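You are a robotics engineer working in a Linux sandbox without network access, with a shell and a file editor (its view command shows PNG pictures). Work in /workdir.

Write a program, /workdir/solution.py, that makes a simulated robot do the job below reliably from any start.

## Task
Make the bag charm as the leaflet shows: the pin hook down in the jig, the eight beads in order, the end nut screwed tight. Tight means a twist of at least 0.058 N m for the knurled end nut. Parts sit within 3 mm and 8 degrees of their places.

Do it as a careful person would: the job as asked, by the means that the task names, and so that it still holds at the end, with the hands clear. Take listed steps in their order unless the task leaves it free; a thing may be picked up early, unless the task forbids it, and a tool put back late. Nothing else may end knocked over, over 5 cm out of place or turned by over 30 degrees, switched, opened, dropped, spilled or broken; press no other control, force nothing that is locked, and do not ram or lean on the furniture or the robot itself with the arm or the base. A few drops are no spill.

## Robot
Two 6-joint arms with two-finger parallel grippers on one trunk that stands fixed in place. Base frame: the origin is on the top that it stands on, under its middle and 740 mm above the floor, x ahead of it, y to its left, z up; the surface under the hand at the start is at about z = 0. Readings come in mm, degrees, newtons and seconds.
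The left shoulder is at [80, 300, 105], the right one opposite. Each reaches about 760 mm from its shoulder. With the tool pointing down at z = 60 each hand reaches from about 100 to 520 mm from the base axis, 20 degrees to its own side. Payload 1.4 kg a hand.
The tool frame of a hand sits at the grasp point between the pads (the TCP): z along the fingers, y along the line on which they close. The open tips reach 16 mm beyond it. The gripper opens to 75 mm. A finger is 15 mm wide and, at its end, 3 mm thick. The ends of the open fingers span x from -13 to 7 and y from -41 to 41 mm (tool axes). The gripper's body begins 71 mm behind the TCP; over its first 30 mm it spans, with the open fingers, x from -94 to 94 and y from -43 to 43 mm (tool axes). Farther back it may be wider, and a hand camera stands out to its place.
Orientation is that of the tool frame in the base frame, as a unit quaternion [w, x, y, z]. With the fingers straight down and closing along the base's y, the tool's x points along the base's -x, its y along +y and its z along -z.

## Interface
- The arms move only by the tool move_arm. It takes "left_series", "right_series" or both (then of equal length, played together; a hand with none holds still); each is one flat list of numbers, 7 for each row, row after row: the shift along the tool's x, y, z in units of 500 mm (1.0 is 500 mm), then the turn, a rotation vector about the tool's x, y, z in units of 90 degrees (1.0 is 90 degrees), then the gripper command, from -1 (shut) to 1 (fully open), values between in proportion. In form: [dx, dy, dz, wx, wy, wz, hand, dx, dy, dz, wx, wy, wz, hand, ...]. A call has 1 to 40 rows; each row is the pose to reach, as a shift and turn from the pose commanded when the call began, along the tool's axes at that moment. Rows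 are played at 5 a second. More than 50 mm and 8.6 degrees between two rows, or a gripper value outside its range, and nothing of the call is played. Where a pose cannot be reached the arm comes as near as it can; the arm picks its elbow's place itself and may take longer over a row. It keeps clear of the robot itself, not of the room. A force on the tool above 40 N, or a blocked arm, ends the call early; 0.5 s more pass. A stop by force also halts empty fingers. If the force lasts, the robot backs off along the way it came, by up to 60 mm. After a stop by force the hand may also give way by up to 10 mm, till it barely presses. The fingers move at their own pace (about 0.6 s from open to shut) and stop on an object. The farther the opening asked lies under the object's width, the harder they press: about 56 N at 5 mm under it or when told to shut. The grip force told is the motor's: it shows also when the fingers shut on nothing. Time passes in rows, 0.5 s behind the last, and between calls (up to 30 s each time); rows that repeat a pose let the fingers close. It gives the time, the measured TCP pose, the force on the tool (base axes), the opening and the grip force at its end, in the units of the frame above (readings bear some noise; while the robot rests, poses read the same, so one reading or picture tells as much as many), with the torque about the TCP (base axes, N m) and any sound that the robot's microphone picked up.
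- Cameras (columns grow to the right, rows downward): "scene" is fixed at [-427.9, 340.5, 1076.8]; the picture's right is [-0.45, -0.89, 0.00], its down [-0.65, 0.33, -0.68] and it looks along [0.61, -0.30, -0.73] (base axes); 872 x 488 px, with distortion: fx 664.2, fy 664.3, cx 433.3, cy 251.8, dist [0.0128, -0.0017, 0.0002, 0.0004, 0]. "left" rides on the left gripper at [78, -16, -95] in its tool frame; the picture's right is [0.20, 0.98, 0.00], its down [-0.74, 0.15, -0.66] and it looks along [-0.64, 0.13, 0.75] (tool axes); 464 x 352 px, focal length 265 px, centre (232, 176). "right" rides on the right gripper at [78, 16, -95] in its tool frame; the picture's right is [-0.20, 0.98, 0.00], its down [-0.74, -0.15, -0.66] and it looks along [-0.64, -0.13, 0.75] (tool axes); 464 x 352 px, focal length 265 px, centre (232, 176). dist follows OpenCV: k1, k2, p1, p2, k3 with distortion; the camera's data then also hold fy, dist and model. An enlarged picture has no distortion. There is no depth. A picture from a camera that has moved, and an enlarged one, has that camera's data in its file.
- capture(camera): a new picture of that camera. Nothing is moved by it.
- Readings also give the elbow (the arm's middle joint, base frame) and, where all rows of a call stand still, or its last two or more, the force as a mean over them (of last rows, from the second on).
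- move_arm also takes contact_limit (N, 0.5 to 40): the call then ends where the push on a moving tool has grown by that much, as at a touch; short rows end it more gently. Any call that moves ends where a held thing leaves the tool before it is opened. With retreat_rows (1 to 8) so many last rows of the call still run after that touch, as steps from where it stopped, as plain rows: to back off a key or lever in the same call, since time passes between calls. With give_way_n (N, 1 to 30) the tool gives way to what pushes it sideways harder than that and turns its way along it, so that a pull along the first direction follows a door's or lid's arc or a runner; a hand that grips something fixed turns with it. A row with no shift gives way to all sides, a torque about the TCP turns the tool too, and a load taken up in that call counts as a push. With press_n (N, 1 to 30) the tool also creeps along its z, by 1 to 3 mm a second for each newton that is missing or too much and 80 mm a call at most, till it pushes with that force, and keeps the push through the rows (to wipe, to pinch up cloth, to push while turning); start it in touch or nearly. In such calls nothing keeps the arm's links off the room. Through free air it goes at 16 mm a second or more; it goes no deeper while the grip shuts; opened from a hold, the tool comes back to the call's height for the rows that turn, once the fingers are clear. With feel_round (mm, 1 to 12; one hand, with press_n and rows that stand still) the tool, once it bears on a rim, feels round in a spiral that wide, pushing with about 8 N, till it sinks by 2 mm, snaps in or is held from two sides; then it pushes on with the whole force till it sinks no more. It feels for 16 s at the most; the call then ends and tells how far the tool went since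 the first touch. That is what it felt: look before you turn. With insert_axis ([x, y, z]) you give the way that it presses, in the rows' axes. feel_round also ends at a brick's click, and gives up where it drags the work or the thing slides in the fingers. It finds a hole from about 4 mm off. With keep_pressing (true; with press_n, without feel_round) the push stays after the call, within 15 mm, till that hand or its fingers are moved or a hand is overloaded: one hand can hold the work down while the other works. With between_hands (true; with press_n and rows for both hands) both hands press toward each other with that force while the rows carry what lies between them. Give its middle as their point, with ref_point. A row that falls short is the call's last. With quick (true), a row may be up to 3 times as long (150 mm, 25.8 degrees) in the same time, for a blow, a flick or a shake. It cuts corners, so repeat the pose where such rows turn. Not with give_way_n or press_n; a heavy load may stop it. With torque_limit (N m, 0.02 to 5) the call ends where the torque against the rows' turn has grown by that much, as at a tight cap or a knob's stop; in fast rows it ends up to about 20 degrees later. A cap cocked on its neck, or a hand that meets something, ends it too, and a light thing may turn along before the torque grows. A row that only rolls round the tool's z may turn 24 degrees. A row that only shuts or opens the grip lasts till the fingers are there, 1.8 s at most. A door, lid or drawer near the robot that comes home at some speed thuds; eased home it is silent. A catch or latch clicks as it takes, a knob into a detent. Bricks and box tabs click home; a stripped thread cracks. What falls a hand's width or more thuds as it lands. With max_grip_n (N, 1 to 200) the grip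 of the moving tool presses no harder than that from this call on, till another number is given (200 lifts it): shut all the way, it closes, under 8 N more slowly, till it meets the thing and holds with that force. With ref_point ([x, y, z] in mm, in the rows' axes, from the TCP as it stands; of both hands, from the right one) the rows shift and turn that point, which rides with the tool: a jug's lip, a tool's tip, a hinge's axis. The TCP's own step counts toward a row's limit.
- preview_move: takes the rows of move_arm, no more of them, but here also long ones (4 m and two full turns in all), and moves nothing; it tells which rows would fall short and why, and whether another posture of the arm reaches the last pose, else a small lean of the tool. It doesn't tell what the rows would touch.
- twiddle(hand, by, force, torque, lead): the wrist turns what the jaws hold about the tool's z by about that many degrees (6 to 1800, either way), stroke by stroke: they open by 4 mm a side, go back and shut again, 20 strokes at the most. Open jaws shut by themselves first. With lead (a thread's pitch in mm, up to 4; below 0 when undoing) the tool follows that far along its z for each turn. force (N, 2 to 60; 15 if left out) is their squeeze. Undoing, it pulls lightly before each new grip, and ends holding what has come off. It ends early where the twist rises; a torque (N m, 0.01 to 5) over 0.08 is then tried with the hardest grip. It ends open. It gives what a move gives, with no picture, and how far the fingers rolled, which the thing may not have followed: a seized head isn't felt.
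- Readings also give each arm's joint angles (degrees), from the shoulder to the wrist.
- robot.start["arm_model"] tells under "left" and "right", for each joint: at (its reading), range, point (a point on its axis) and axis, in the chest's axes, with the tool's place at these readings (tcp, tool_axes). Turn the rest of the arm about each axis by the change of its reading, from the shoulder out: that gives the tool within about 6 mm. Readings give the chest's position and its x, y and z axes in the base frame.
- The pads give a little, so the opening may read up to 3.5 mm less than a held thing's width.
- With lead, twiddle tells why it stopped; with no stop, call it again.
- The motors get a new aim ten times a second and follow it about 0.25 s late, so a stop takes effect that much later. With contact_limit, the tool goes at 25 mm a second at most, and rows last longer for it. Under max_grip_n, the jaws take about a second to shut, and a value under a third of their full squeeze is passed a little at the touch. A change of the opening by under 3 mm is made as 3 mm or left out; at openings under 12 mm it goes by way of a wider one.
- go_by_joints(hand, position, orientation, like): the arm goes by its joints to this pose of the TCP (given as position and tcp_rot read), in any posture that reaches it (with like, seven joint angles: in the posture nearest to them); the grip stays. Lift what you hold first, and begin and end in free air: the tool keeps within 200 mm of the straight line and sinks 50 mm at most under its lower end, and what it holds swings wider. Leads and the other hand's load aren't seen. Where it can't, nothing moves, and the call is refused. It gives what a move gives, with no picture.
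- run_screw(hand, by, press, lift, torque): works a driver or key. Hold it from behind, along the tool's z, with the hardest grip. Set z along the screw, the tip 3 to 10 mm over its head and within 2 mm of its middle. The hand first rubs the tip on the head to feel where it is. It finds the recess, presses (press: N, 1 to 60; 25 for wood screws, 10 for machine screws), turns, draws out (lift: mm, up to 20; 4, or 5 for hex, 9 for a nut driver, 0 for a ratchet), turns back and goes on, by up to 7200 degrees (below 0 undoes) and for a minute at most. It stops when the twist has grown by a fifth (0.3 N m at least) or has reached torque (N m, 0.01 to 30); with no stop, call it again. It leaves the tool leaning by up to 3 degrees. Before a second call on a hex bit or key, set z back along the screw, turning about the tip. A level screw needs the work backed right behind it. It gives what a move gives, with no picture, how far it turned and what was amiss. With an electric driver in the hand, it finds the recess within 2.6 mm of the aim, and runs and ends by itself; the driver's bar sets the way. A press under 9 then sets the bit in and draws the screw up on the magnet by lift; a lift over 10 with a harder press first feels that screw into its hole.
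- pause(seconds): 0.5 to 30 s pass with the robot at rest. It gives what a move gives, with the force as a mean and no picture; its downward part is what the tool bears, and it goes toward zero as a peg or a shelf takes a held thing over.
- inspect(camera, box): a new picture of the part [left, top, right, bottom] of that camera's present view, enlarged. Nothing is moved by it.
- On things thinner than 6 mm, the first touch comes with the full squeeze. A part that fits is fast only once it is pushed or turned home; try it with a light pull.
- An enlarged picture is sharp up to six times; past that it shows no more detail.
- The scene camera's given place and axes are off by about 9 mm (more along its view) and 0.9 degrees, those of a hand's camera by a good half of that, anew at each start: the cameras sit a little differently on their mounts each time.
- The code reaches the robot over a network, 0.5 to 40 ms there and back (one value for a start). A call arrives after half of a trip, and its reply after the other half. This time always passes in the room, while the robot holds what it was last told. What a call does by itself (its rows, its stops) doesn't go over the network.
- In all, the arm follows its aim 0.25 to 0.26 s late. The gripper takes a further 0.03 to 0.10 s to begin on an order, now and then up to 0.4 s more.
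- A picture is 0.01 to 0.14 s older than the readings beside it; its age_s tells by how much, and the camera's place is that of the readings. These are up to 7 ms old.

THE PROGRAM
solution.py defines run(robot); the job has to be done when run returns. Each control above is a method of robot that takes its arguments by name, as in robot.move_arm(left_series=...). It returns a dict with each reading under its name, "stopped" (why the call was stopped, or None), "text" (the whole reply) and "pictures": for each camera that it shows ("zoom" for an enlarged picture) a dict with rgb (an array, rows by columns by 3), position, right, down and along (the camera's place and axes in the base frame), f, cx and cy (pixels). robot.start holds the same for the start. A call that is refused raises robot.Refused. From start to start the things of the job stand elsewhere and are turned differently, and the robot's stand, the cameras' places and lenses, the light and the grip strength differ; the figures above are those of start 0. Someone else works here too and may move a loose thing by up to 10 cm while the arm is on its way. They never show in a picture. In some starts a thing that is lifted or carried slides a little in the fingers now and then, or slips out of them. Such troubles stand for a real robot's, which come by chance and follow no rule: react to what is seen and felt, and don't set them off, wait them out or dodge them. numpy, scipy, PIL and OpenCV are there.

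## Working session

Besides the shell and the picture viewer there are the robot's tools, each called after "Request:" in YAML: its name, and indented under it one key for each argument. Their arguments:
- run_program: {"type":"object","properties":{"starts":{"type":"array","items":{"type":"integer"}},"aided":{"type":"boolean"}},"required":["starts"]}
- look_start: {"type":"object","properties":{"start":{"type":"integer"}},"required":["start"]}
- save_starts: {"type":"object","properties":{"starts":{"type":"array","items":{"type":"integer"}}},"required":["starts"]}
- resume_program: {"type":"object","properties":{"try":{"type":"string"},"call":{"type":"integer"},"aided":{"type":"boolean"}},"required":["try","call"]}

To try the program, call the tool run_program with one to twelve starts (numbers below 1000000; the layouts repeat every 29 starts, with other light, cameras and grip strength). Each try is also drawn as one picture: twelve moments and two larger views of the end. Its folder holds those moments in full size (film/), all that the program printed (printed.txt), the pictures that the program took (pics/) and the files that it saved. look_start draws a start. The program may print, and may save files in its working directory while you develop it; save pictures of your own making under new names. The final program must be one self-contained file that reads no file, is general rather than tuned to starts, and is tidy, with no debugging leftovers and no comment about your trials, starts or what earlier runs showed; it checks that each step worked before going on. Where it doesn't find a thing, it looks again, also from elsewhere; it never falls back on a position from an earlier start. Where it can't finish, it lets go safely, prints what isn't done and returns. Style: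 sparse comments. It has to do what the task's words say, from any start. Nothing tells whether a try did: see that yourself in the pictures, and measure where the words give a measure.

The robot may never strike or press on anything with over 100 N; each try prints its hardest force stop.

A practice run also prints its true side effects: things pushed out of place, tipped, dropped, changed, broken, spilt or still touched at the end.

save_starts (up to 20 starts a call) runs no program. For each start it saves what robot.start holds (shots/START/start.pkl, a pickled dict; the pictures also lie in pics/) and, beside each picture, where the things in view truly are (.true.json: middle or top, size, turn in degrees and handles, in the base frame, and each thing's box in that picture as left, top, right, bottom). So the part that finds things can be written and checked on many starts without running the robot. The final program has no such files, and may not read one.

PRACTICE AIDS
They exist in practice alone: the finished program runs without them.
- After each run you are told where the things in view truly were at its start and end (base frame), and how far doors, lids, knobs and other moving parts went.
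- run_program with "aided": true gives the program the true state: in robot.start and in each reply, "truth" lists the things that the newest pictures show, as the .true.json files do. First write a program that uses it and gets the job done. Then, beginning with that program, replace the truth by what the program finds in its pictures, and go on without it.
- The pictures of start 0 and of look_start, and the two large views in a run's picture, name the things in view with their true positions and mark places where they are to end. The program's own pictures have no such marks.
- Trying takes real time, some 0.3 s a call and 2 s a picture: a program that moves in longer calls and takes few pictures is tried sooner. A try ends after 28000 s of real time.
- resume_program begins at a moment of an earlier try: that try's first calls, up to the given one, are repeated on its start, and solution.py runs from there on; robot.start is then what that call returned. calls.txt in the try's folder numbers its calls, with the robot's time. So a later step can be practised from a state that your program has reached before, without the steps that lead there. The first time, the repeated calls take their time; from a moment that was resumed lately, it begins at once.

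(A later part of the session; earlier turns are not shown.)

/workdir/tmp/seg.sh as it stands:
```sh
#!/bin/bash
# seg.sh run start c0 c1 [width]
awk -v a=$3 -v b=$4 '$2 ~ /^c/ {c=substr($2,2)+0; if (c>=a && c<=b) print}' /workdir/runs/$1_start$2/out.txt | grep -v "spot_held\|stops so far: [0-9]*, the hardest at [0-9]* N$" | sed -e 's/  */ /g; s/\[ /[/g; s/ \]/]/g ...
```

Request:
run_program:
  starts: [237,243,256,259,241,252]
  aided: true

```text
start 237: the program ran to its end; ended at 1296 s after 1085 calls; force stops 0; side effects: none; picture: runs/046_start237/film.png
truly, at the start (base frame, mm): charm pin middle [430.0, -129.0, 22.0], turned 5.0 degrees; gold disc bead middle [126.0, 272.0, 5.0], turned 5.0 degrees; teal barrel bead middle [142.0, 105.0, 10.0], turned 15.0 degrees; white round bead middle [99.0, -86.0, 9.0], turned 12.0 degrees; large orange bead middle [354.0, 90.0, 12.0], turned 102.0 degrees; white round bead middle [441.0, 193.0, 9.0], turned -86.0 degrees; purple cube bead middle [126.0, 206.0, 9.0], turned 173.0 degrees; teal barrel bead middle [416.0, 369.0, 8.0], turned -160.0 degrees; gold disc bead middle [466.0, 84.0, 5.0], turned -43.0 degrees; knurled end nut middle [182.0, 62.0, 8.0], turned 160.0 degrees; bead board middle [331.0, 329.0, 8.0], turned -89.0 degrees; green cube bead middle [360.0, 384.0, 19.0], turned -89.0 degrees; black barrel bead middle [301.0, 329.0, 20.0], turned -89.0 degrees; pin rest middle [431.0, -132.0, 13.0], turned -85.0 degrees; pink round bead middle [335.0, -90.0, 19.0], turned -90.0 degrees; bead board middle [305.0, -90.0, 8.0], turned -90.0 degrees
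truly, at the end (base frame, mm): gold disc bead middle [280.0, 100.0, 166.0], turned 33.0 degrees; teal barrel bead middle [280.0, 100.0, 56.0], turned -12.0 degrees; white round bead middle [280.0, 100.0, 116.0], turned 104.0 degrees; large orange bead middle [280.0, 100.0, 95.0], turned 159.0 degrees; white round bead middle [280.0, 100.0, 75.0], turned -159.0 degrees; purple cube bead middle [280.0, 100.0, 133.0], turned -92.0 degrees; teal barrel bead middle [280.0, 100.0, 152.0], turned 85.0 degrees; gold disc bead middle [280.0, 100.0, 41.0], turned -53.0 degrees; knurled end nut middle [280.0, 100.0, 178.0], turned 127.0 degrees; black barrel bead middle [301.0, 329.0, 20.0], turned -89.0 degrees; green cube bead middle [360.0, 384.0, 19.0], turned -89.0 degrees; bead board middle [331.0, 329.0, 8.0], turned -89.0 degrees; bead board middle [305.0, -90.0, 8.0], turned -90.0 degrees
The charm is made.

start 243: the program ran to its end; ended at 1554 s after 1232 calls; force stops 0; side effects: none; picture: runs/046_start243/film.png
truly, at the start (base frame, mm): charm pin middle [546.0, 113.0, 22.0], turned 79.0 degrees; gold disc bead middle [269.0, 100.0, 5.0], turned 39.0 degrees; teal barrel bead middle [312.0, -113.0, 10.0], turned -106.0 degrees; white round bead middle [6.0, -94.0, 9.0], turned -153.0 degrees; large orange bead middle [692.0, 38.0, 12.0], turned 165.0 degrees; white round bead middle [695.0, -63.0, 9.0], turned 175.0 degrees; purple cube bead middle [338.0, 91.0, 9.0], turned -41.0 degrees; teal barrel bead middle [407.0, 94.0, 10.0], turned 12.0 degrees; gold disc bead middle [286.0, -14.0, 7.0], turned 142.0 degrees; knurled end nut middle [437.0, -85.0, 8.0], turned -79.0 degrees; leaflet middle [439.0, 336.0, 133.0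], turned -16.0 degrees; pin rest middle [550.0, 112.0, 13.0], turned -11.0 degrees; pink round bead middle [540.0, 35.0, 19.0], turned 0.0 degrees; bead board middle [540.0, 5.0, 8.0], turned 0.0 degrees; bead board middle [160.0, 5.0, 8.0], turned 0.0 degrees; black barrel bead middle [160.0, -25.0, 20.0], turned 0.0 degrees
truly, at the end (base frame, mm): charm pin middle [350.0, -20.0, 93.0], turned 2.0 degrees; large orange bead middle [350.0, -20.0, 95.0], turned 41.0 degrees; white round bead middle [350.0, -20.0, 116.0], turned -144.0 degrees; purple cube bead middle [350.0, -19.0, 133.0], turned -1.0 degrees; teal barrel bead middle [350.0, -19.0, 152.0], turned -2.0 degrees; gold disc bead middle [350.0, -19.0, 166.0], turned -42.0 degrees; knurled end nut middle [350.0, -20.0, 178.0], turned -9.0 degrees; leaflet middle [439.0, 336.0, 133.0], turned -16.0 degrees; green cube bead middle [105.0, 35.0, 19.0], turned 0.0 degrees; sealed bead jar middle [-40.0, 430.0, 40.0], turned 9.0 degrees; bead board middle [160.0, 5.0, 8.0], turned 0.0 degrees; black barrel bead middle [160.0, -25.0, 20.0], turned 0.0 degrees; pin rest middle [550.0, 112.0, 13.0], turned -11.0 degrees; pink round bead middle [540.0, 35.0, 19.0], turned 0.0 degrees; sealed bead jar middle [-130.0, 450.0, 40.0], turned 0.0 degrees
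The charm is made.

start 256: the program ran to its end; ended at 1189 s after 984 calls; force stops 0; side effects: none; picture: runs/046_start256/film.png
truly, at the start (base frame, mm): charm pin middle [591.0, -261.0, 22.0], turned 30.0 degrees; gold disc bead middle [-21.0, -133.0, 5.0], turned 10.0 degrees; teal barrel bead middle [245.0, -310.0, 10.0], turned 22.0 degrees; white round bead middle [269.0, -63.0, 19.0], turned 5.0 degrees; large orange bead middle [344.0, -85.0, 12.0], turned -17.0 degrees; purple cube bead middle [108.0, -141.0, 9.0], turned -82.0 degrees; gold disc bead middle [363.0, -485.0, 5.0], turned 67.0 degrees; knurled end nut middle [363.0, -25.0, 8.0], turned -144.0 degrees; pink round bead middle [477.0, -286.0, 19.0], turned -45.0 degrees; bead board middle [456.0, -308.0, 8.0], turned -45.0 degrees; sealed bead jar middle [346.0, 403.0, 40.0], turned -36.0 degrees; sealed bead jar middle [297.0, 481.0, 40.0], turned -45.0 degrees; pin rest middle [593.0, -264.0, 13.0], turned -60.0 degrees; sealed bead jar middle [226.0, 537.0, 40.0], turned -54.0 degrees; leaflet middle [600.0, 18.0, 133.0], turned -48.0 degrees; black barrel bead middle [166.0, -60.0, 20.0], turned -45.0 degrees
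truly, at the end (base frame, mm): charm pin middle [304.0, -191.0, 93.0], turned -43.0 degrees; gold disc bead middle [304.0, -190.0, 166.0], turned -57.0 degrees; teal barrel bead middle [304.0, -191.0, 152.0], turned -1.0 degrees; white round bead middle [304.0, -191.0, 116.0], turned -14.0 degrees; large orange bead middle [304.0, -190.0, 95.0], turned 27.0 degrees; white round bead middle [304.0, -191.0, 75.0], turned -178.0 degrees; purple cube bead middle [304.0, -191.0, 133.0], turned -45.0 degrees; teal barrel bead middle [304.0, -191.0, 56.0], turned 147.0 degrees; gold disc bead middle [303.0, -190.0, 41.0], turned 44.0 degrees; knurled end nut middle [304.0, -191.0, 178.0], turned -146.0 degrees; sealed bead jar middle [226.0, 537.0, 40.0], turned -54.0 degrees; sealed bead jar middle [297.0, 481.0, 40.0], turned -45.0 degrees; sealed bead jar middle [346.0, 403.0, 40.0], turned -36.0 degrees; bead board middle [456.0, -308.0, 8.0], turned -45.0 degrees; pink round bead middle [477.0, -286.0, 19.0], turned -45.0 degrees; black barrel bead middle [166.0, -60.0, 20.0], turned -45.0 degrees
The charm is made.

start 259: the program ran to its end; ended at 775 s after 557 calls; force stops 0; side effects: none; picture: runs/046_start259/film.png
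truly, at the start (base frame, mm): charm pin middle [409.0, -98.0, 22.0], turned -8.0 degrees; teal barrel bead middle [490.0, 158.0, 10.0], turned -73.0 degrees; white round bead middle [109.0, 106.0, 9.0], turned -151.0 degrees; large orange bead middle [484.0, 6.0, 12.0], turned -174.0 degrees; white round bead middle [194.0, -55.0, 9.0], turned 120.0 degrees; purple cube bead middle [355.0, 15.0, 9.0], turned -107.0 degrees; teal barrel bead middle [420.0, 41.0, 10.0], turned -1.0 degrees; gold disc bead middle [198.0, -197.0, 5.0], turned 96.0 degrees; knurled end nut middle [353.0, -38.0, 8.0], turned -115.0 degrees; green cube bead middle [335.0, 245.0, 19.0], turned -90.0 degrees; pink round bead middle [335.0, -190.0, 19.0], turned -90.0 degrees; bead board middle [305.0, 190.0, 8.0], turned -90.0 degrees; bead board middle [305.0, -190.0, 8.0], turned -90.0 degrees; pin rest middle [409.0, -101.0, 13.0], turned -98.0 degrees; leaflet middle [662.0, 64.0, 133.0], turned -94.0 degrees; sealed bead jar middle [730.0, 390.0, 40.0], turned -81.0 degrees
truly, at the end (base frame, mm): charm pin middle [280.0, 0.0, 93.0], turned 90.0 degrees; teal barrel bead middle [490.0, 158.0, 10.0], turned -73.0 degrees; large orange bead middle [281.0, 0.0, 95.0], turned 176.0 degrees; white round bead middle [281.0, 0.0, 75.0], turned 58.0 degrees; teal barrel bead middle [281.0, 0.0, 56.0], turned -87.0 degrees; gold disc bead middle [198.0, -197.0, 5.0], turned 96.0 degrees; green cube bead middle [335.0, 245.0, 19.0], turned -90.0 degrees; black barrel bead middle [275.0, 190.0, 20.0], turned -90.0 degrees; bead board middle [305.0, 190.0, 8.0], turned -90.0 degrees; bead board middle [305.0, -190.0, 8.0], turned -90.0 degrees; pink round bead middle [335.0, -190.0,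 19.0], turned -90.0 degrees
Not done: the teal bead, the gold bead, setting the nut on, screwing the nut tight (the teal part cannot be reached).

start 241: the program ran to its end; ended at 1143 s after 857 calls; force stops 1, the hardest at 40 N; side effects: none; picture: runs/046_start241/film.png
truly, at the start (base frame, mm): charm pin middle [311.0, -188.0, 22.0], turned 1.0 degrees; gold disc bead middle [87.0, 99.0, 5.0], turned -65.0 degrees; teal barrel bead middle [58.0, -86.0, 10.0], turned 142.0 degrees; white round bead middle [115.0, 48.0, 9.0], turned -47.0 degrees; large orange bead middle [270.0, 20.0, 12.0], turned 149.0 degrees; white round bead middle [116.0, -19.0, 9.0], turned 162.0 degrees; purple cube bead middle [218.0, 317.0, 9.0], turned -23.0 degrees; teal barrel bead middle [419.0, 2.0, 10.0], turned -167.0 degrees; gold disc bead middle [413.0, -77.0, 5.0], turned -166.0 degrees; knurled end nut middle [238.0, -57.0, 8.0], turned 41.0 degrees; pin rest middle [312.0, -191.0, 13.0], turned -89.0 degrees; green cube bead middle [235.0, 245.0, 19.0], turned -90.0 degrees; pink round bead middle [235.0, -190.0, 19.0], turned -90.0 degrees; bead board middle [205.0, 190.0, 8.0], turned -90.0 degrees; bead board middle [205.0, -190.0, 8.0], turned -90.0 degrees; sealed bead jar middle [630.0, 390.0, 40.0], turned -81.0 degrees
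truly, at the end (base frame, mm): gold disc bead middle [180.0, 0.0, 166.0], turned -114.0 degrees; teal barrel bead middle [180.0, 0.0, 152.0], turned 87.0 degrees; white round bead middle [180.0, 0.0, 75.0], turned -14.0 degrees; large orange bead middle [180.0, 0.0, 95.0], turned 170.0 degrees; white round bead middle [180.0, 0.0, 116.0], turned 44.0 degrees; purple cube bead middle [180.0, 0.0, 133.0], turned 179.0 degrees; teal barrel bead middle [180.0, 0.0, 56.0], turned -81.0 degrees; gold disc bead middle [179.0, 0.0, 41.0], turned 154.0 degrees; knurled end nut middle [180.0, 0.0, 178.0], turned -67.0 degrees; green cube bead middle [235.0, 245.0, 19.0], turned -90.0 degrees; black barrel bead middle [175.0, 190.0, 20.0], turned -90.0 degrees; bead board middle [205.0, -190.0, 8.0], turned -90.0 degrees; bead board middle [205.0, 190.0, 8.0], turned -90.0 degrees
The charm is made.

start 252: the program ran to its end; ended at 1391 s after 1092 calls; force stops 0; side effects: none; picture: runs/046_start252/film.png
truly, at the start (base frame, mm): charm pin middle [422.0, -45.0, 22.0], turned 3.0 degrees; gold disc bead middle [199.0, 348.0, 5.0], turned -78.0 degrees; teal barrel bead middle [117.0, -126.0, 10.0], turned 147.0 degrees; white round bead middle [347.0, 140.0, 9.0], turned 144.0 degrees; large orange bead middle [249.0, -28.0, 22.0], turned -16.0 degrees; white round bead middle [212.0, 181.0, 9.0], turned -126.0 degrees; purple cube bead middle [161.0, 90.0, 9.0], turned 75.0 degrees; teal barrel bead middle [296.0, 286.0, 20.0], turned 55.0 degrees; gold disc bead middle [323.0, -153.0, 5.0], turned -18.0 degrees; knurled end nut middle [440.0, 148.0, 8.0], turned -12.0 degrees; green cube bead middle [367.0, 379.0, 19.0], turned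 -101.0 degrees; bead board middle [326.0, 331.0, 8.0], turned -101.0 degrees; black barrel bead middle [297.0, 337.0, 20.0], turned -101.0 degrees; leaflet middle [586.0, 243.0, 133.0], turned -95.0 degrees; pin rest middle [422.0, -48.0, 13.0], turned -87.0 degrees; pink round bead middle [335.0, -40.0, 19.0], turned -90.0 degrees
truly, at the end (base frame, mm): charm pin middle [280.0, 150.0, 93.0], turned 88.0 degrees; gold disc bead middle [280.0, 150.0, 166.0], turned -169.0 degrees; teal barrel bead middle [280.0, 150.0, 56.0], turned -103.0 degrees; white round bead middle [280.0, 150.0, 75.0], turned -154.0 degrees; large orange bead middle [280.0, 150.0, 95.0], turned -10.0 degrees; white round bead middle [280.0, 150.0, 116.0], turned -68.0 degrees; purple cube bead middle [281.0, 150.0, 133.0], turned 86.0 degrees; teal barrel bead middle [281.0, 150.0, 152.0], turned -5.0 degrees; gold disc bead middle [280.0, 150.0, 42.0], turned 64.0 degrees; knurled end nut middle [280.0, 150.0, 178.0], turned 20.0 degrees; black barrel bead middle [297.0, 337.0, 20.0], turned -101.0 degrees; bead board middle [326.0, 331.0, 8.0], turned -101.0 degrees; green cube bead middle [367.0, 379.0, 19.0], turned -101.0 degrees
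The charm is made.
```

```bash
cd /workdir; for s in 237 243 256 259 241 252; do echo == $s; grep -E "MISHAP|TROUBLE|TEXT" runs/046_start$s/out.txt | cut -c1-200 | head -24; done
```

```text
== 237
 339 c215  take(grasp(right hp[28.   0.  29.6] axis[-0.82  0.   -0.57] open19)) TROUBLE the fingers did not shut on the pin part
 339 c215 MISHAP stand_pin the fingers did not shut on the pin part
 870 c629  restage(gold@[127.3 274.    4.5] z[ 0. -0.  1.]) TROUBLE the gold part cannot be reached
 870 c629 MISHAP thread the gold part cannot be reached
 896 c658  restage(gold@[128.2 272.7   4.5] z[0. 0. 1.]) TROUBLE the gold part cannot be reached
 896 c658 MISHAP thread the gold part cannot be reached
 921 c687  restage(gold@[127.6 272.7   4.5] z[ 0. -0.  1.]) TROUBLE the gold part cannot be reached
 921 c687 MISHAP thread the gold part cannot be reached
 945 c709  restage(gold@[126.3 272.8   4.5] z[ 0. -0.  1.]) TROUBLE the gold part cannot be reached
 945 c709 MISHAP thread the gold part cannot be reached
 969 c727  restage(gold@[126.7 274.3   4.5] z[ 0. -0.  1.]) TROUBLE the gold part cannot be reached
 969 c727 MISHAP thread the gold part cannot be reached
== 243
 430 c301  take(grasp(right hp[-0.5  0.  11. ] axis[-0.71  0.   -0.71] open36)) TROUBLE the arm is blocked
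 430 c301 MISHAP thread the arm is blocked
 449 c321  take(grasp(right hp[-0.5  0.  11. ] axis[-0.71  0.   -0.71] open36)) TROUBLE the arm is blocked
 449 c321 MISHAP thread the arm is blocked
 613 c462  take(grasp(right hp[-0.5  0.  11. ] axis[-0.71  0.   -0.71] open36)) TROUBLE the arm is blocked
 613 c462 MISHAP thread the arm is blocked
 662 c504  take(grasp(right hp[-0.5  0.  11. ] axis[-0.71  0.   -0.71] open36)) TROUBLE the arm is blocked
 662 c504 MISHAP thread the arm is blocked
 681 c523  take(grasp(right hp[-0.5  0.  11. ] axis[-0.71  0.   -0.71] open36)) TROUBLE the arm is blocked
 681 c523 MISHAP thread the arm is blocked
 698 c542  take(grasp(right hp[-0.5  0.  11. ] axis[-0.71  0.   -0.71] open36)) TROUBLE the arm is blocked
 698 c542 MISHAP thread the arm is blocked
 717 c561  take(grasp(right hp[-0.5  0.  11. ] axis[-0.71  0.   -0.71] open36)) TROUBLE the arm is blocked
 717 c561 MISHAP thread the arm is blocked
 735 c578  take(grasp(right hp[-0.5  0.  11. ] axis[-0.71  0.   -0.71] open36)) TROUBLE a pose is out of reach
 735 c578 MISHAP thread a pose is out of reach
 752 c595  take(grasp(right hp[-0.5  0.  11. ] axis[-0.71  0.   -0.71] open36)) TROUBLE a pose is out of reach
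 752 c595 MISHAP thread a pose is out of reach
 770 c614  take(grasp(right hp[-0.5  0.  11. ] axis[-0.71  0.   -0.71] open36)) TROUBLE the arm is blocked
 770 c614 MISHAP thread the arm is blocked
== 256
== 259
 623 c470  restage(teal@[491.5 157.1  10. ] z[-0. -0.  1.]) TROUBLE the teal part cannot be reached
 623 c470 MISHAP thread the teal part cannot be reached
 654 c479  restage(teal@[492.6 157.9  10. ] z[-0. -0.  1.]) TROUBLE the teal part cannot be reached
 654 c479 MISHAP thread the teal part cannot be reached
 685 c488  restage(teal@[491.7 158.2  10. ] z[-0. -0.  1.]) TROUBLE the teal part cannot be reached
 685 c488 MISHAP thread the teal part cannot be reached
 716 c498  restage(teal@[491.6 157.3  10. ] z[-0. -0.  1.]) TROUBLE the teal part cannot be reached
 716 c498 MISHAP thread the teal part cannot be reached
 747 c508  restage(teal@[491.1 159.3  10. ] z[-0. -0.  1.]) TROUBLE the teal part cannot be reached
 747 c508 MISHAP thread the teal part cannot be reached
 777 c518  restage(teal@[491.4 157.3  10. ] z[-0. -0.  1.]) TROUBLE the teal part cannot be reached
 777 c518 MISHAP thread the teal part cannot be reached
 808 c528  restage(teal@[491.9 157.5  10. ] z[-0. -0.  1.]) TROUBLE the teal part cannot be reached
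 808 c528 MISHAP thread the teal part cannot be reached
 839 c537  restage(teal@[492.1 158.2  10. ] z[-0. -0.  1.]) TROUBLE the teal part cannot be reached
 839 c537 MISHAP thread the teal part cannot be reached
 868 c546  restage(teal@[491.9 157.6  10. ] z[-0. -0.  1.]) TROUBLE the teal part cannot be reached
 868 c546 MISHAP thread the teal part cannot be reached
 899 c556  restage(teal@[491.9 157.7  10. ] z[-0. -0.  1.]) TROUBLE the teal part cannot be reached
 899 c556 MISHAP thread the teal part cannot be reached
== 241
 241 c168  take(grasp(right hp[28.   0.  29.6] axis[-0.82  0.   -0.57] open19)) TROUBLE the fingers did not shut on the pin part
 241 c168 MISHAP stand_pin the fingers did not shut on the pin part
 290 c186    TEXT move_arm stops so far: 1, the hardest at 40 N | stopped in row 1 (right hand): the force on the tool passed its limit at 40 N (the readings are from after the stop); the commanded po
 290 c186  take(grasp(right hp[28.   0.  29.6] axis[-0.82  0.   -0.57] open19)) TROUBLE stopped in row 1 (right hand): the force on the tool passed its limit at 40 N (the readings are from after the s
 290 c186 MISHAP stand_pin stopped in row 1 (right hand): the force on the tool passed its limit at 40 N (the readings are from after the stop); the commanded pose is now the measured one
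 291 c187    TEXT move_arm stops so far: 1, the hardest at 40 N
 292 c189    TEXT move_arm stops so far: 1, the hardest at 40 N
 294 c190    TEXT move_arm stops so far: 1, the hardest at 40 N
 297 c192    TEXT move_arm stops so far: 1, the hardest at 40 N
 297 c193    TEXT move_arm stops so far: 1, the hardest at 40 N
 307 c195    TEXT move_arm stops so far: 1, the hardest at 40 N
 311 c197    TEXT move_arm stops so far: 1, the hardest at 40 N
 318 c199    TEXT move_arm stops so far: 1, the hardest at 40 N
 344 c201    TEXT move_arm stops so far: 1, the hardest at 40 N
 345 c202    TEXT move_arm stops so far: 1, the hardest at 40 N
 347 c204    TEXT move_arm stops so far: 1, the hardest at 40 N
 347 c205    TEXT move_arm stops so far: 1, the hardest at 40 N
 348 c206    TEXT move_arm stops so far: 1, the hardest at 40 N
 349 c208    TEXT move_arm stops so far: 1, the hardest at 40 N
 350 c209    TEXT move_arm stops so far: 1, the hardest at 40 N
 352 c211    TEXT move_arm stops so far: 1, the hardest at 40 N
 359 c212    TEXT move_arm stops so far: 1, the hardest at 40 N
 360 c213    TEXT move_arm stops so far: 1, the hardest at 40 N
 366 c215    TEXT move_arm stops so far: 1, the hardest at 40 N
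== 252
```

```bash
cd /workdir; export OMP_NUM_THREADS=1 OPENBLAS_NUM_THREADS=1; grep -E "^ *[0-9]+ c[0-9]+ jig" runs/046_start259/out.txt | cut -c1-1200; tmp/seg.sh 046 259 455 470 200; cat src/survey.py
```

```text
 164 c148 jig [281.18   1.13   0.04] 89.8141671771182 rest [ 408.66 -100.24   -0.01] teal@[421.   41.7  10.1] z[0. 0. 1.] teal@[492.2 159.2  10.2] z[0. 0. 1.] purple@[356.   16.3   8.6] z[0. 0. 1.] orange@[484.9   7.   11.3] z[0. 0. 1.] pink@[ 336.2 -189.4   19. ] z[0. 0. 1.] green@[337.1 246.   18.4] z[0. 0. 1.] white@[194.4 -54.2   9. ] z[0. 0. 1.] white@[110.4 107.4   8.8] z[0. 0. 1.] gold@[138.5 -35.9   4.6] z[0. 0. 1.] gold@[ 198.9 -196.4    4.5] z[0. 0. 1.] black@[276.8 191.2  20. ] z[0. 0. 1.] nut@[354.  -38.3   7.6] z[0. 0. 1.]
 595 c455 go left [281.7 7.5 142.8] err [-0.1 0.6 0.3] F [1.1, -1.4, 0.8] open 16.5
 597 c459 confirm(purple@[281.2 1.1 133.] z[-0. 0. -1.]) -> fit([281.1 1. 133.2] z[-0. 0. 1.] s0.44 e36 sh1.00)
 601 c463 stance(1.80) -> ([282.03 1.11 32.76],arr)
 601 c465 square_up(purple@[281.2 1.1 133.] z[-0. 0. -1.]) -> None
 601 c465 straighten() -> None
 602 c466 TRUTH charm [280 0 93] y90 t0 | purple [280 0 133] y-89 t0
 602 c466 checkpoint thread7
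 602 c466 STEP thread teal
 605 c468 examine(teal@[492.2 159.2 10.2] z[0. 0. 1.]) -> True
 605 c468 plan(teal@[491.5 157.1 10.] z[-0. -0. 1.]) -> None
 605 c468 handy_way(left [155.77 36.89 0.] teal@[491.5 157.1 10.] z[-0. -0. 1.]) -> ([0.34 -0.94 -0.],1.00)
 605 c468 handy_way(right [155.77 -36.89 0.] teal@[491.5 157.1 10.] z[-0. -0. 1.]) -> ([0.34 0.94 -0.],1.00)
 608 c468 plan(teal@[491.5 157.1 10.] z[-0. -0. 1.]) -> None
 612 c469 park(left) -> None
 613 c470 park(right) -> None
 616 c470 plan(teal@[491.5 157.1 10.] z[-0. -0. 1.]) -> None
 616 c470 park(left) -> None
 616 c470 park(right) -> None
 620 c470 plan(teal@[491.5 157.1 10.] z[-0. -0. 1.]) -> None
 620 c470 park(left) -> None
 620 c470 park(right) -> None
 623 c470 plan(teal@[491.5 157.1 10.] z[-0. -0. 1.]) -> None
 623 c470 park(left) -> None
 623 c470 park(right) -> None
 623 c470 restage(teal@[491.5 157.1 10.] z[-0. -0. 1.]) TROUBLE the teal part cannot be reached
 623 c470 MISHAP thread the teal part cannot be reached
 623 c470 STEP traced
 623 c470 let_go() -> None
 623 c470 park(left) -> None
 623 c470 park(right) -> None


# -------------------------------------------------------------- the survey

# inward turn, radius, height, swing and tilt of the poses that each arm looks from
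SURVEY = [(-25, 200, 190, 0, 12), (15, 200, 190, 0, 12), (55, 200, 190, 0, 12), (95, 200, 190, 10, 15),
          (85, 300, 160, -55, 15), (65, 340, 180, 45, 22), (50, 400, 200, -10, 28), (25, 300, 130, 55, 25),
          (5, 380, 170, -10, 20), (-5, 330, 130, 75, 10)]
OUTSKIRTS = [(130, 200, 190, 0, 20), (100, 330, 190, 20, 25), (30, 470, 170, 0, 35), (0, 470, 170, 0, 35),
             (-30, 370, 190, 0, 25), (-70, 230, 190, 0, 15), (-120, 200, 190, 0, 15)]


def scene_tiles(bench):
    return [bench.zoom(bench.scene, uv, 2.7) for uv in itertools.product((145, 436, 727), (81, 244, 407))]


def look_round(bench, poses):
    """Yields the view from each of these poses of each arm."""
    for arm in bench.arms.values():
        bench.park(bench.other(arm))
        for pose in poses:
            q = bench.polar_pose(arm, *pose)
            if q is not None:
                bench.travel(arm, q, grip=75)
                yield bench.capture(arm)
    bench.park(arm)


def gather_views(bench):
    """Wide views, close-ups of beads and fingertip sightings from all three cameras."""
    for arm in bench.arms.values():
        bench.park(arm)
    wide, close, tips = scene_tiles(bench), [], []
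    for number, view in enumerate(look_round(bench, SURVEY)):
        arm = view.camera
        wide.append(view)
        spots = [uv for _, uv, _ in colour_blobs(view, bench.hidden(view))]
        close += [bench.zoom(arm, uv, 6) for uv in spots if norm(view.on_level(uv, 10) - view.eye) < 480]
        for sign in (-1, 1) if number % 3 == 1 else ():
            p, R = arm.pose
            tips.append(fingertip(bench.close_up(arm, p + R @ [4, sign * 39, 12], 20), sign))
    return wide, close, [tip for tip in tips if tip]


def upright_poses(kind, p):
    return [(p, spin(2, yaw * DEG)) for yaw in (range(0, 90, 10) if kind.square else [0])]


def calibrate(bench, wide, close, tips):
    """Calibrates the arms and cameras on the beads, and gives those."""
    blobs = [(view, name, uv) for view in wide for name, uv, _ in colour_blobs(view, bench.hidden(view))]
    beads = calibrate_roughly(bench.cameras, blobs, tips)
    for reach in (6, 2):
        sightings = []
        for view in close + [view for view in wide if view.camera is bench.scene]:
            view.update()
            for kind, mark in beads:
                p = mark.state[:3]
                if view.inside(view.project(p), 12 * view.f / view.depth(p)):
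                    fit = search(view, kind.shape, upright_poses(kind, p), reach, [6, 6, 6, 0.01, 0.01, 1], count=2)
                    if fit and fit.score > 0.38:
                        sightings.append(Sighting(view, mark, view.project(fit.p), 0.5))
            view.fields.clear()
        for kind, mark in beads:
            mark.level, mark.doubt = rest_level(kind, mark.state[2] - 2), 0.5
        if len(sightings) < 12:
            raise Trouble("too few beads are in view to calibrate on")
        adjust(bench.cameras, sightings, tips)
    for view in wide + close:
        view.update()
    return [Part(kind, mark.pose) for kind, mark in beads if any(s.mark is mark for s in sightings)]


def fit_fixture(views, masks, shape, pose):
    def shows(view, mask):
        uv = view.project(pose[0] + 15 * UP)
        return view.inside(uv, 20) and not mask[int(uv[1]), int(uv[0])] and 50 < view.depth(pose[0]) < 2 * view.f

    views = [view for view, mask in zip(views, masks) if shows(view, mask)]
    return Fit(views, shape, Fit(views, shape, pose, LYING_FLAT, reach=7).pose, LYING_FLAT, reach=2.5)


def woodiness(mosaic):
    colours = mosaic.colours
    return np.clip(-4 * (colours[..., 1] + colours[..., 2]), 0, 1) * is_tint(colours, "wood", 0.3) * (colours[..., 0] > -0.2)


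def clutter_map(bench, mosaic):
    """Distances to the large unknown things: where no view shows bare table."""
    flat = mosaic.places * [1, 1, 0]
    known = [to_fixture(flat, *fixture) for fixture in bench.fixtures()] + [to_feet(flat) - 10]
    unknown = (mosaic.seen & ~mosaic.bare & (np.min(known, 0) > 8)).astype(np.uint8)
    large = cv2.morphologyEx(unknown, cv2.MORPH_OPEN, cv2.getStructuringElement(cv2.MORPH_ELLIPSE, (13, 13)))
    return np.maximum(cv2.distanceTransform(1 - large, cv2.DIST_L2, 5) * mosaic.CELL - 10, 0)


def find_fixtures(bench, views):
    """Finds the leaflet, the boards, the jig, the pin's rest and the clutter."""
    for _ in range(2):
        bench.leaflet = find_leaflet(views[:9] + views[9::2], bench.leaflet)[0]
    bench.leaflet_doubt = 15.0
    masks = [bench.hidden(view) for view in views]
    low, high = Mosaic(views, masks, 9), Mosaic(views, masks, JIG_TOP)

    def best(found, shape):
        fits = [fit_fixture(views, masks, shape, pose) for _, pose in found]
        return sorted([fit for fit in fits if fit.score > 0.2], key=lambda fit: -fit.score)

    jigs = best(high.rectangles(woodiness(high), JIG_HALF, 3), JIG)
    if not jigs:
        raise Trouble("the jig was not found")
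    bench.jig = jigs[0].pose
    grey = is_tint(low.colours, "grey", 0.17) & (low.colours[..., 0] > 0)
    bench.boards = [fit.pose for fit in best(low.rectangles(grey, BOARD_HALF, 3), BOARD)[:2]]
    wood = woodiness(low) * (to_fixture(low.places, bench.jig, JIG_BOXES) > 12)
    bench.rest = next((fit.pose for fit in best(low.rectangles(wood, REST_HALF, 2), REST)), None)
    bench.clutter = clutter_map(bench, low)
    for view in views:
        view.fields.clear()


def survey(bench):
    bench.leaflet = find_leaflet([bench.make_view(bench.scene, bench.robot.start["pictures"]["scene"])])[0]
    wide, close, tips = gather_views(bench)
    bench.parts = calibrate(bench, wide, close, tips)
    bench.views = wide
    find_fixtures(bench, wide)
```

```bash
cd /workdir; cat src/find.py
```

```text
# ---------------------------------------------------------- finding things

def resting_poses(kind, p):
    if kind.square:
        return upright_poses(kind, p)
    slants = [(0, 0)] + [(tilt, yaw) for tilt, step in ((25, 60), (50, 36), (70, 30)) for yaw in range(0, 360, step)]
    return [(p, spin(2, yaw * DEG) @ spin(1, tilt * DEG)) for tilt, yaw in slants + [(90, y) for y in range(0, 180, 15)]]


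def lowest(kind, pose):
    return pose[0][2] + (kind.shape.points @ pose[1][2]).min()


def levelled(kind, R):
    """The axes, set exactly upright or lying where they nearly are."""
    z = R[:, 2]
    if kind.square:
        z = R[:, np.abs(R[2]).argmax()]
    flat = min((np.sign(z[2]) * UP, unit(z * [1, 1, 0])), key=lambda way: -way @ z)
    return turn(np.cross(z, flat)) @ R if flat @ z > np.cos(6 * DEG) else R


def settle(bench, view, kind, pose):
    """Slides a pose along the line of sight until the part rests on what lies under it."""
    p, R = pose[0], levelled(kind, pose[1])
    ray = unit(p - view.eye)
    options = {level: p + ray * (level - lowest(kind, (p, R))) / ray[2] for level in (0, REST_TOP, BOARD_TOP, JIG_TOP)}
    level = min(options, key=lambda z: norm(options[z] - p) + 40 * (bench.ground(options[z]) != z))
    return options[level], R


def has_colour(view, kind, pose):
    """Whether what shows inside the part's outline is coloured like it."""
    p, R = pose
    rim = trace(outline(p + kind.shape.points @ R.T, view.eye), 2.0)[0]
    points = np.concatenate([p + share * (rim - p) for share in (0.25, 0.5, 0.7, 0.85)])
    points = points[view.inside(view.project(points)) & ~view.covered(points)]
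    if len(points) < 10:
        return False
    colours = sample(view.colours(), view.project(points))
    if kind is NUT:
        return all(bead_coloured(colours, name).mean() < 0.25 for name in ("teal", "purple", "orange", "pink", "green", "gold"))
    if kind.name == "white":
        return (is_tint(colours, "grey", 0.25) & (colours[:, 0] > 0)).mean() > 0.35
    return bead_coloured(colours, kind.name).mean() > (0.1 if kind.name == "gold" else 0.25)


def knurling(view, kind, pose):
    """How plainly the nut's ribs show at this pose, up to 1."""
    if kind is not NUT:
        return 0.0
    _, uv, normals, _ = seen_edges(view, KNURL, pose)
    return np.sum(sample(edge_field(view, 1), uv) * doubled(normals)) / (len(uv) + 10) if len(uv) else 0.0


def is_shown(view, kind, fit):
    least = 0.27 if knurling(view, kind, fit.pose) > 0.53 else {"nut": 0.41, "white": 0.4, "gold": 0.33}.get(kind.name, 0.25)
    plain_disc = kind.name == "gold" and fit.score > 0.55   # it mirrors what is round it, so its colour varies
    return fit.score > least and fit.shown > 0.5 and fit.one_sided < 0.55 and (plain_disc or has_colour(view, kind, fit.pose))


def recognise(bench, view, kind, place, reach, count=5):
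    """The fit of a resting part near a place, or None; count poses are tried besides the upright one."""
    grain = max(0.5, 1.2 * view.depth(place) / view.f)
    poses, tipped = resting_poses(kind, place), Group(kind.shape, KNURL) if kind is NUT else kind.shape
    matches = match(view, kind.shape, poses[:1], reach, grain) + match(view, tipped, poses[1:], reach, grain, count)
    fits = [Fit([view], kind.shape, pose, [6, 6, 6, 0.25, 0.25, 0.25], reach=2.4 * grain) for _, pose in matches]
    fits = [fit for fit in fits if is_shown(view, kind, fit) and -12 < lowest(kind, fit.pose) - bench.ground(fit.p) < 14]
    if not fits:
        return None
    best = max(fits, key=lambda fit: fit.evidence + 5 * (abs(fit.R[2, 2]) > 0.99) + 50 * knurling(view, kind, fit.pose))
    best.p, best.R = settle(bench, view, kind, best.pose)
    return best


def hole_contrast(view, part, direction):
    """How much the middle of a part's face differs from the rest of that face."""
    face, axes = part.p + direction * part.kind.height / 2, axes_along(direction)
    colours = view.colours()
    core, rest = (sample(colours, view.project(face + np.concatenate([ring(r, 0, 16) for r in radii]) @ axes.T))
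                  for radii in ((0.6, 1.3, 2.0), (4.0, 5.0)))
    return float(np.percentile(norm(core - np.median(rest, 0)), 70) - np.median(norm(rest - np.median(rest, 0))))


def find_hole(bench, part, view):
    """Turns the nut's or the cube's axes so that the hole opens at its lower end."""
    x, y, z = part.R.T
    faces = sorted([x, y, z, -x, -y, -z] if part.kind.square else [z, -z], key=lambda face: -face[2])
    for _ in range(4):
        for face in list(faces):
            centre = part.p + face * part.kind.height / 2
            if (face @ unit(view.eye - centre) > 0.3 and bench.sight(view.eye, centre, [], [part], 3.0) > 0.15
                    and not view.covered(centre[None])[0]):
                holed = hole_contrast(view, part, face) > 0.2
                faces = [face] if holed else [f for f in faces if f @ face < 0.5 and (f @ face > -0.5 or not part.kind.square)]
                if all(abs(f @ faces[0]) > 0.5 for f in faces) and len(faces) < (3 if part.kind.square else 2):
                    across = min((x, y, z), key=lambda axis: abs(axis @ faces[0]))
                    part.R = np.c_[across, np.cross(-faces[0], across), -faces[0]]
                    return
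        open_faces = [f for f in faces if f[2] > -0.5]
        face = max(open_faces or faces, key=lambda f: bench.sight(part.p + 200 * unit(f + UP), part.p + 8 * f, [], [part], 3.0))
        arm = bench.look(part.p + 8 * face, lambda way: 2 * np.minimum(way @ face, 0.7), without=[part], skip=3.0)
        view = bench.close_up(arm, part.p, 22)
        fit = search(view, part.kind.shape, [part.pose], 8, [4, 4, 4, 0.03, 0.03, 0.03])
        if fit:
            view.slide(part.p - fit.p)
    raise Trouble(f"the hole of the {part.kind.name} part was not seen")


def slanting(tried):
    """The merit of looking down at half a right angle, from another side than before."""
    return lambda way: -2 * np.abs(way[:, 2] - 0.7) - sum(np.maximum(way @ other - 0.6, 0) * 3 for other in tried)


def examine(bench, part):
    """Looks at a resting part from near and corrects its pose; tells whether it is there."""
    tried, found, one_way = [], [], part.kind.square or part.kind is NUT
    while len(tried) < 2 + bool(found) and all(fit.score < (0.4 if one_way else 0.58) for fit, _ in found):
        view = bench.close_up(bench.look(part.p, slanting(tried), without=[part]), part.p, 28)
        tried.append(unit(view.eye - part.p))
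        fit = recognise(bench, view, part.kind, part.p, 12, 24)
        if fit:
            found.append((fit, view))
    if found:
        fit, view = max(found, key=lambda pair: pair[0].score)
        part.p, part.R = fit.pose
        if one_way:
            find_hole(bench, part, view)
    return bool(found)


def on_an_edge(bench, place):
    """Whether a place is on the outline of a fixture or of the clutter, where spots show that are no parts."""
    outlines = [to_box((place - p) @ R, 0, 0.0, np.array([*boxes[0][2:4], 999])) for (p, R), boxes in bench.fixtures()]
    return np.abs(outlines).min() < 7 or Mosaic.at(bench.clutter, place) < 20 or to_feet(place) < 8


def candidates(bench, kind, views, near):
    """Places where the views show something that may be this part and is not yet accounted for."""
    masks = [bench.hidden(view) for view in views]
    blobs = np.reshape([view.on_level(uv, 12) for view, mask in zip(views, masks)
                        for name, uv, _ in colour_blobs(view, mask) if name == kind.name], (-1, 3))
    blobs = [np.median(blobs[members], 0) for members in clusters(blobs, 15, 6)] if len(blobs) else []
    spots = sorted(Mosaic(views, masks, 13).spots(120), key=lambda spot: on_an_edge(bench, spot))
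    x, y = grid([-64, -21, 21, 64], [-40, 0, 40])
    cells = [place for p, R in bench.boards for place in p + np.c_[x, y, 0 * x + 19] @ R.T]
    things, fresh = [part.p for part in bench.parts], []
    for place in blobs + spots + cells:
        above = place[None] * [1, 1, 0] + 20 * UP
        if (all(norm(place[:2] - p[:2]) > 15 for p in things) and min(norm(place - shoulder(side)) for side in SIDE) < 740
                and bench.distance(above, bench.parts + bench.boards)[0] > 2):
            things.append(place)
            fresh.append(place)
    if near is not None:
        fresh.sort(key=lambda place: norm(place[:2] - near[:2]) > 130)
    return fresh[:12] + [place for place in fresh[12:] if bench.ground(place) == BOARD_TOP or kind is NUT][:30]


def hunt(bench, kind, views, near, moves):
    """Checks the candidates in close-ups, first from the scene camera, then from up to moves places of an arm."""
    places = candidates(bench, kind, views, near)
    for move in range(moves + 1):
        if not places:
            break
        try:
            camera = bench.look(places[0], slanting([]), (240, 300, 370), skip=15.0) if move else bench.scene
        except Trouble:
            places.pop(0)
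            continue
        whole = bench.zoom(camera, (0, 0), 1)
        hidden, checked = bench.hidden(whole), [0]
        for number, place in enumerate(places):
            uv = whole.project(place)
            if whole.inside(uv, 25) and not hidden[int(uv[1]), int(uv[0])] and (not move or norm(place - whole.eye) < 400):
                checked.append(number)
                fit = recognise(bench, bench.close_up(camera, place, 40), kind, place, 24)
                if fit and all(norm(fit.p - part.p) > 12 for part in bench.parts):
                    bench.parts.append(Part(kind, fit.pose))
                    return bench.parts[-1]
        places = [place for number, place in enumerate(places) if not move or number not in checked]
    return None


def fresh_views(bench, near):
    """Yields ever wider sets of views: around the place where a thing was lost, then of the whole table."""
    if near is None:
        yield bench.views
    else:
        views = []
        for _ in range(3):
            arm = bench.look(near, slanting([unit(view.eye - near) for view in views]), (300, 370), skip=30.0)
            views.append(bench.capture(arm))
        yield views
    for poses in (OUTSKIRTS, SURVEY + OUTSKIRTS):
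        views = list(look_round(bench, poses))
        yield views + scene_tiles(bench)


def find_part(bench, kind, near=None):
    for views in fresh_views(bench, near):
        part = hunt(bench, kind, views, near, 5)
        if part:
            return part
    raise Trouble(f"a {kind.name} part was not found")


def lay_pin(bench, view, pose):
    """The pose of a pin that shows like this and rests on its rest or on the ground."""
    p, R = pose
    uv = view.project(np.array([p, p + PIN_TIP * R[:, 2]]))
    ends = view.on_level(uv, PIN_RESTING)
    if bench.rest is None or to_fixture(ends.mean(0) * [1, 1, 0], bench.rest, REST_BOXES[:1]) > 0:
        ends = np.array([view.on_level(at, bench.ground(view.on_level(at, 10)) + r) for at, r in zip(uv, (6, 1.3))])
    return ends[0], turn(np.cross(R[:, 2], unit(ends[1] - ends[0]))) @ R


def lying_pin(middle, way, roll=0.0):
    return middle - 60 * way, np.c_[UP, np.cross(way, UP), way] @ spin(2, roll)


def rolled(views, pose):
    """The fit of the hook at that turn about the pin's length at which it shows best."""
    p, R = pose
    fits = [Fit(views, HOOK, (p, R @ spin(2, roll * DEG)), [0.3] * 3 + [0.005, 0.005, 0.04], R, reach=0.8)
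            for roll in range(-90, 90, 10)]
    return max(fits, key=lambda fit: fit.score)


def examine_pin(bench, middle, way):
    """Looks for the pin about a place, along a direction either way; notes its pose and tells whether it is there."""
    tried = []
    poses = [lying_pin(middle, spin(2, yaw * DEG) @ way * sense, roll)
             for yaw in np.arange(-6, 7, 1.5) for sense in (-1, 1) for roll in (0, np.pi / 2)]
    for _ in range(2):
        arm = bench.look(middle, lambda ways: slanting(tried)(ways) - np.abs(ways @ way), (300, 370), [bench.pin], 12.0)
        whole = bench.close_up(arm, middle, 120)
        tried.append(unit(whole.eye - middle))
        fits = [search(whole, shape, poses, 40, [6, 6, 6, 0.05, 0.05, 0.05], grain=0.7, count=5) for shape in (PIN.shape, PIN_ENDS)]
        if None in fits:
            continue
        p, R = lay_pin(bench, whole, max(fits, key=lambda fit: fit.score).pose)
        arm = bench.look(p, lambda ways: slanting([])(ways) - 2 * np.abs(ways @ R[:, 2] + 0.4), without=[bench.pin], skip=12.0)
        near = bench.close_up(arm, p, 40)
        for reach in (12, 28):
            fit = search(near, SHANK, [(p, R)], reach, [3, 3, 3, 0.003, 0.01, 0.01], R[:, [2, 0, 1]])
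            hook = fit and rolled([near], fit.pose)
            if hook and min(hook.score, fit.score) > 0.25 and abs(hook.R[:, 1] @ unit(near.eye - p)) > 0.2:
                bench.pin = Pin(lay_pin(bench, near, hook.pose))
                return True
    return False


def streaks(bench, views):
    """The middles and directions of thin straight streaks on the table, the plainest first."""
    found = []
    for view in views:
        mosaic = Mosaic([view], [bench.hidden(view)], 4)
        odd = mosaic.oddness() * cv2.erode(mosaic.seen.astype(np.uint8), np.ones((5, 5)))
        free = to_fixture(mosaic.places, bench.jig, JIG_BOXES) > 10
        found += mosaic.rectangles(odd * free, np.array([60, 2.6]), 3)
    lines = []
    for score, (p, R) in sorted(found, key=lambda line: -line[0]):
        if score > 0.04 and all(norm(across(p - q, way)) > 15 or abs(R[:, 0] @ way) < 0.98 for q, way in lines):
            lines.append((p + 4 * UP, R[:, 0]))
    return lines


def find_pin(bench, near=None):
    if bench.pin is not None:
        near = bench.pin.at(60)
        if examine_pin(bench, near, unit(bench.pin.R[:, 2] * [1, 1, 0])):
            return
    elif near is None and bench.rest is not None:
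        near = bench.rest[0] + PIN_RESTING * UP
        if examine_pin(bench, near, bench.rest[1][:, 0]):
            return
    bench.pin = None
    for views in fresh_views(bench, near):
        if any(examine_pin(bench, *line) for line in streaks(bench, views)[:4]):
            return
    raise Trouble("the pin was not found")
```

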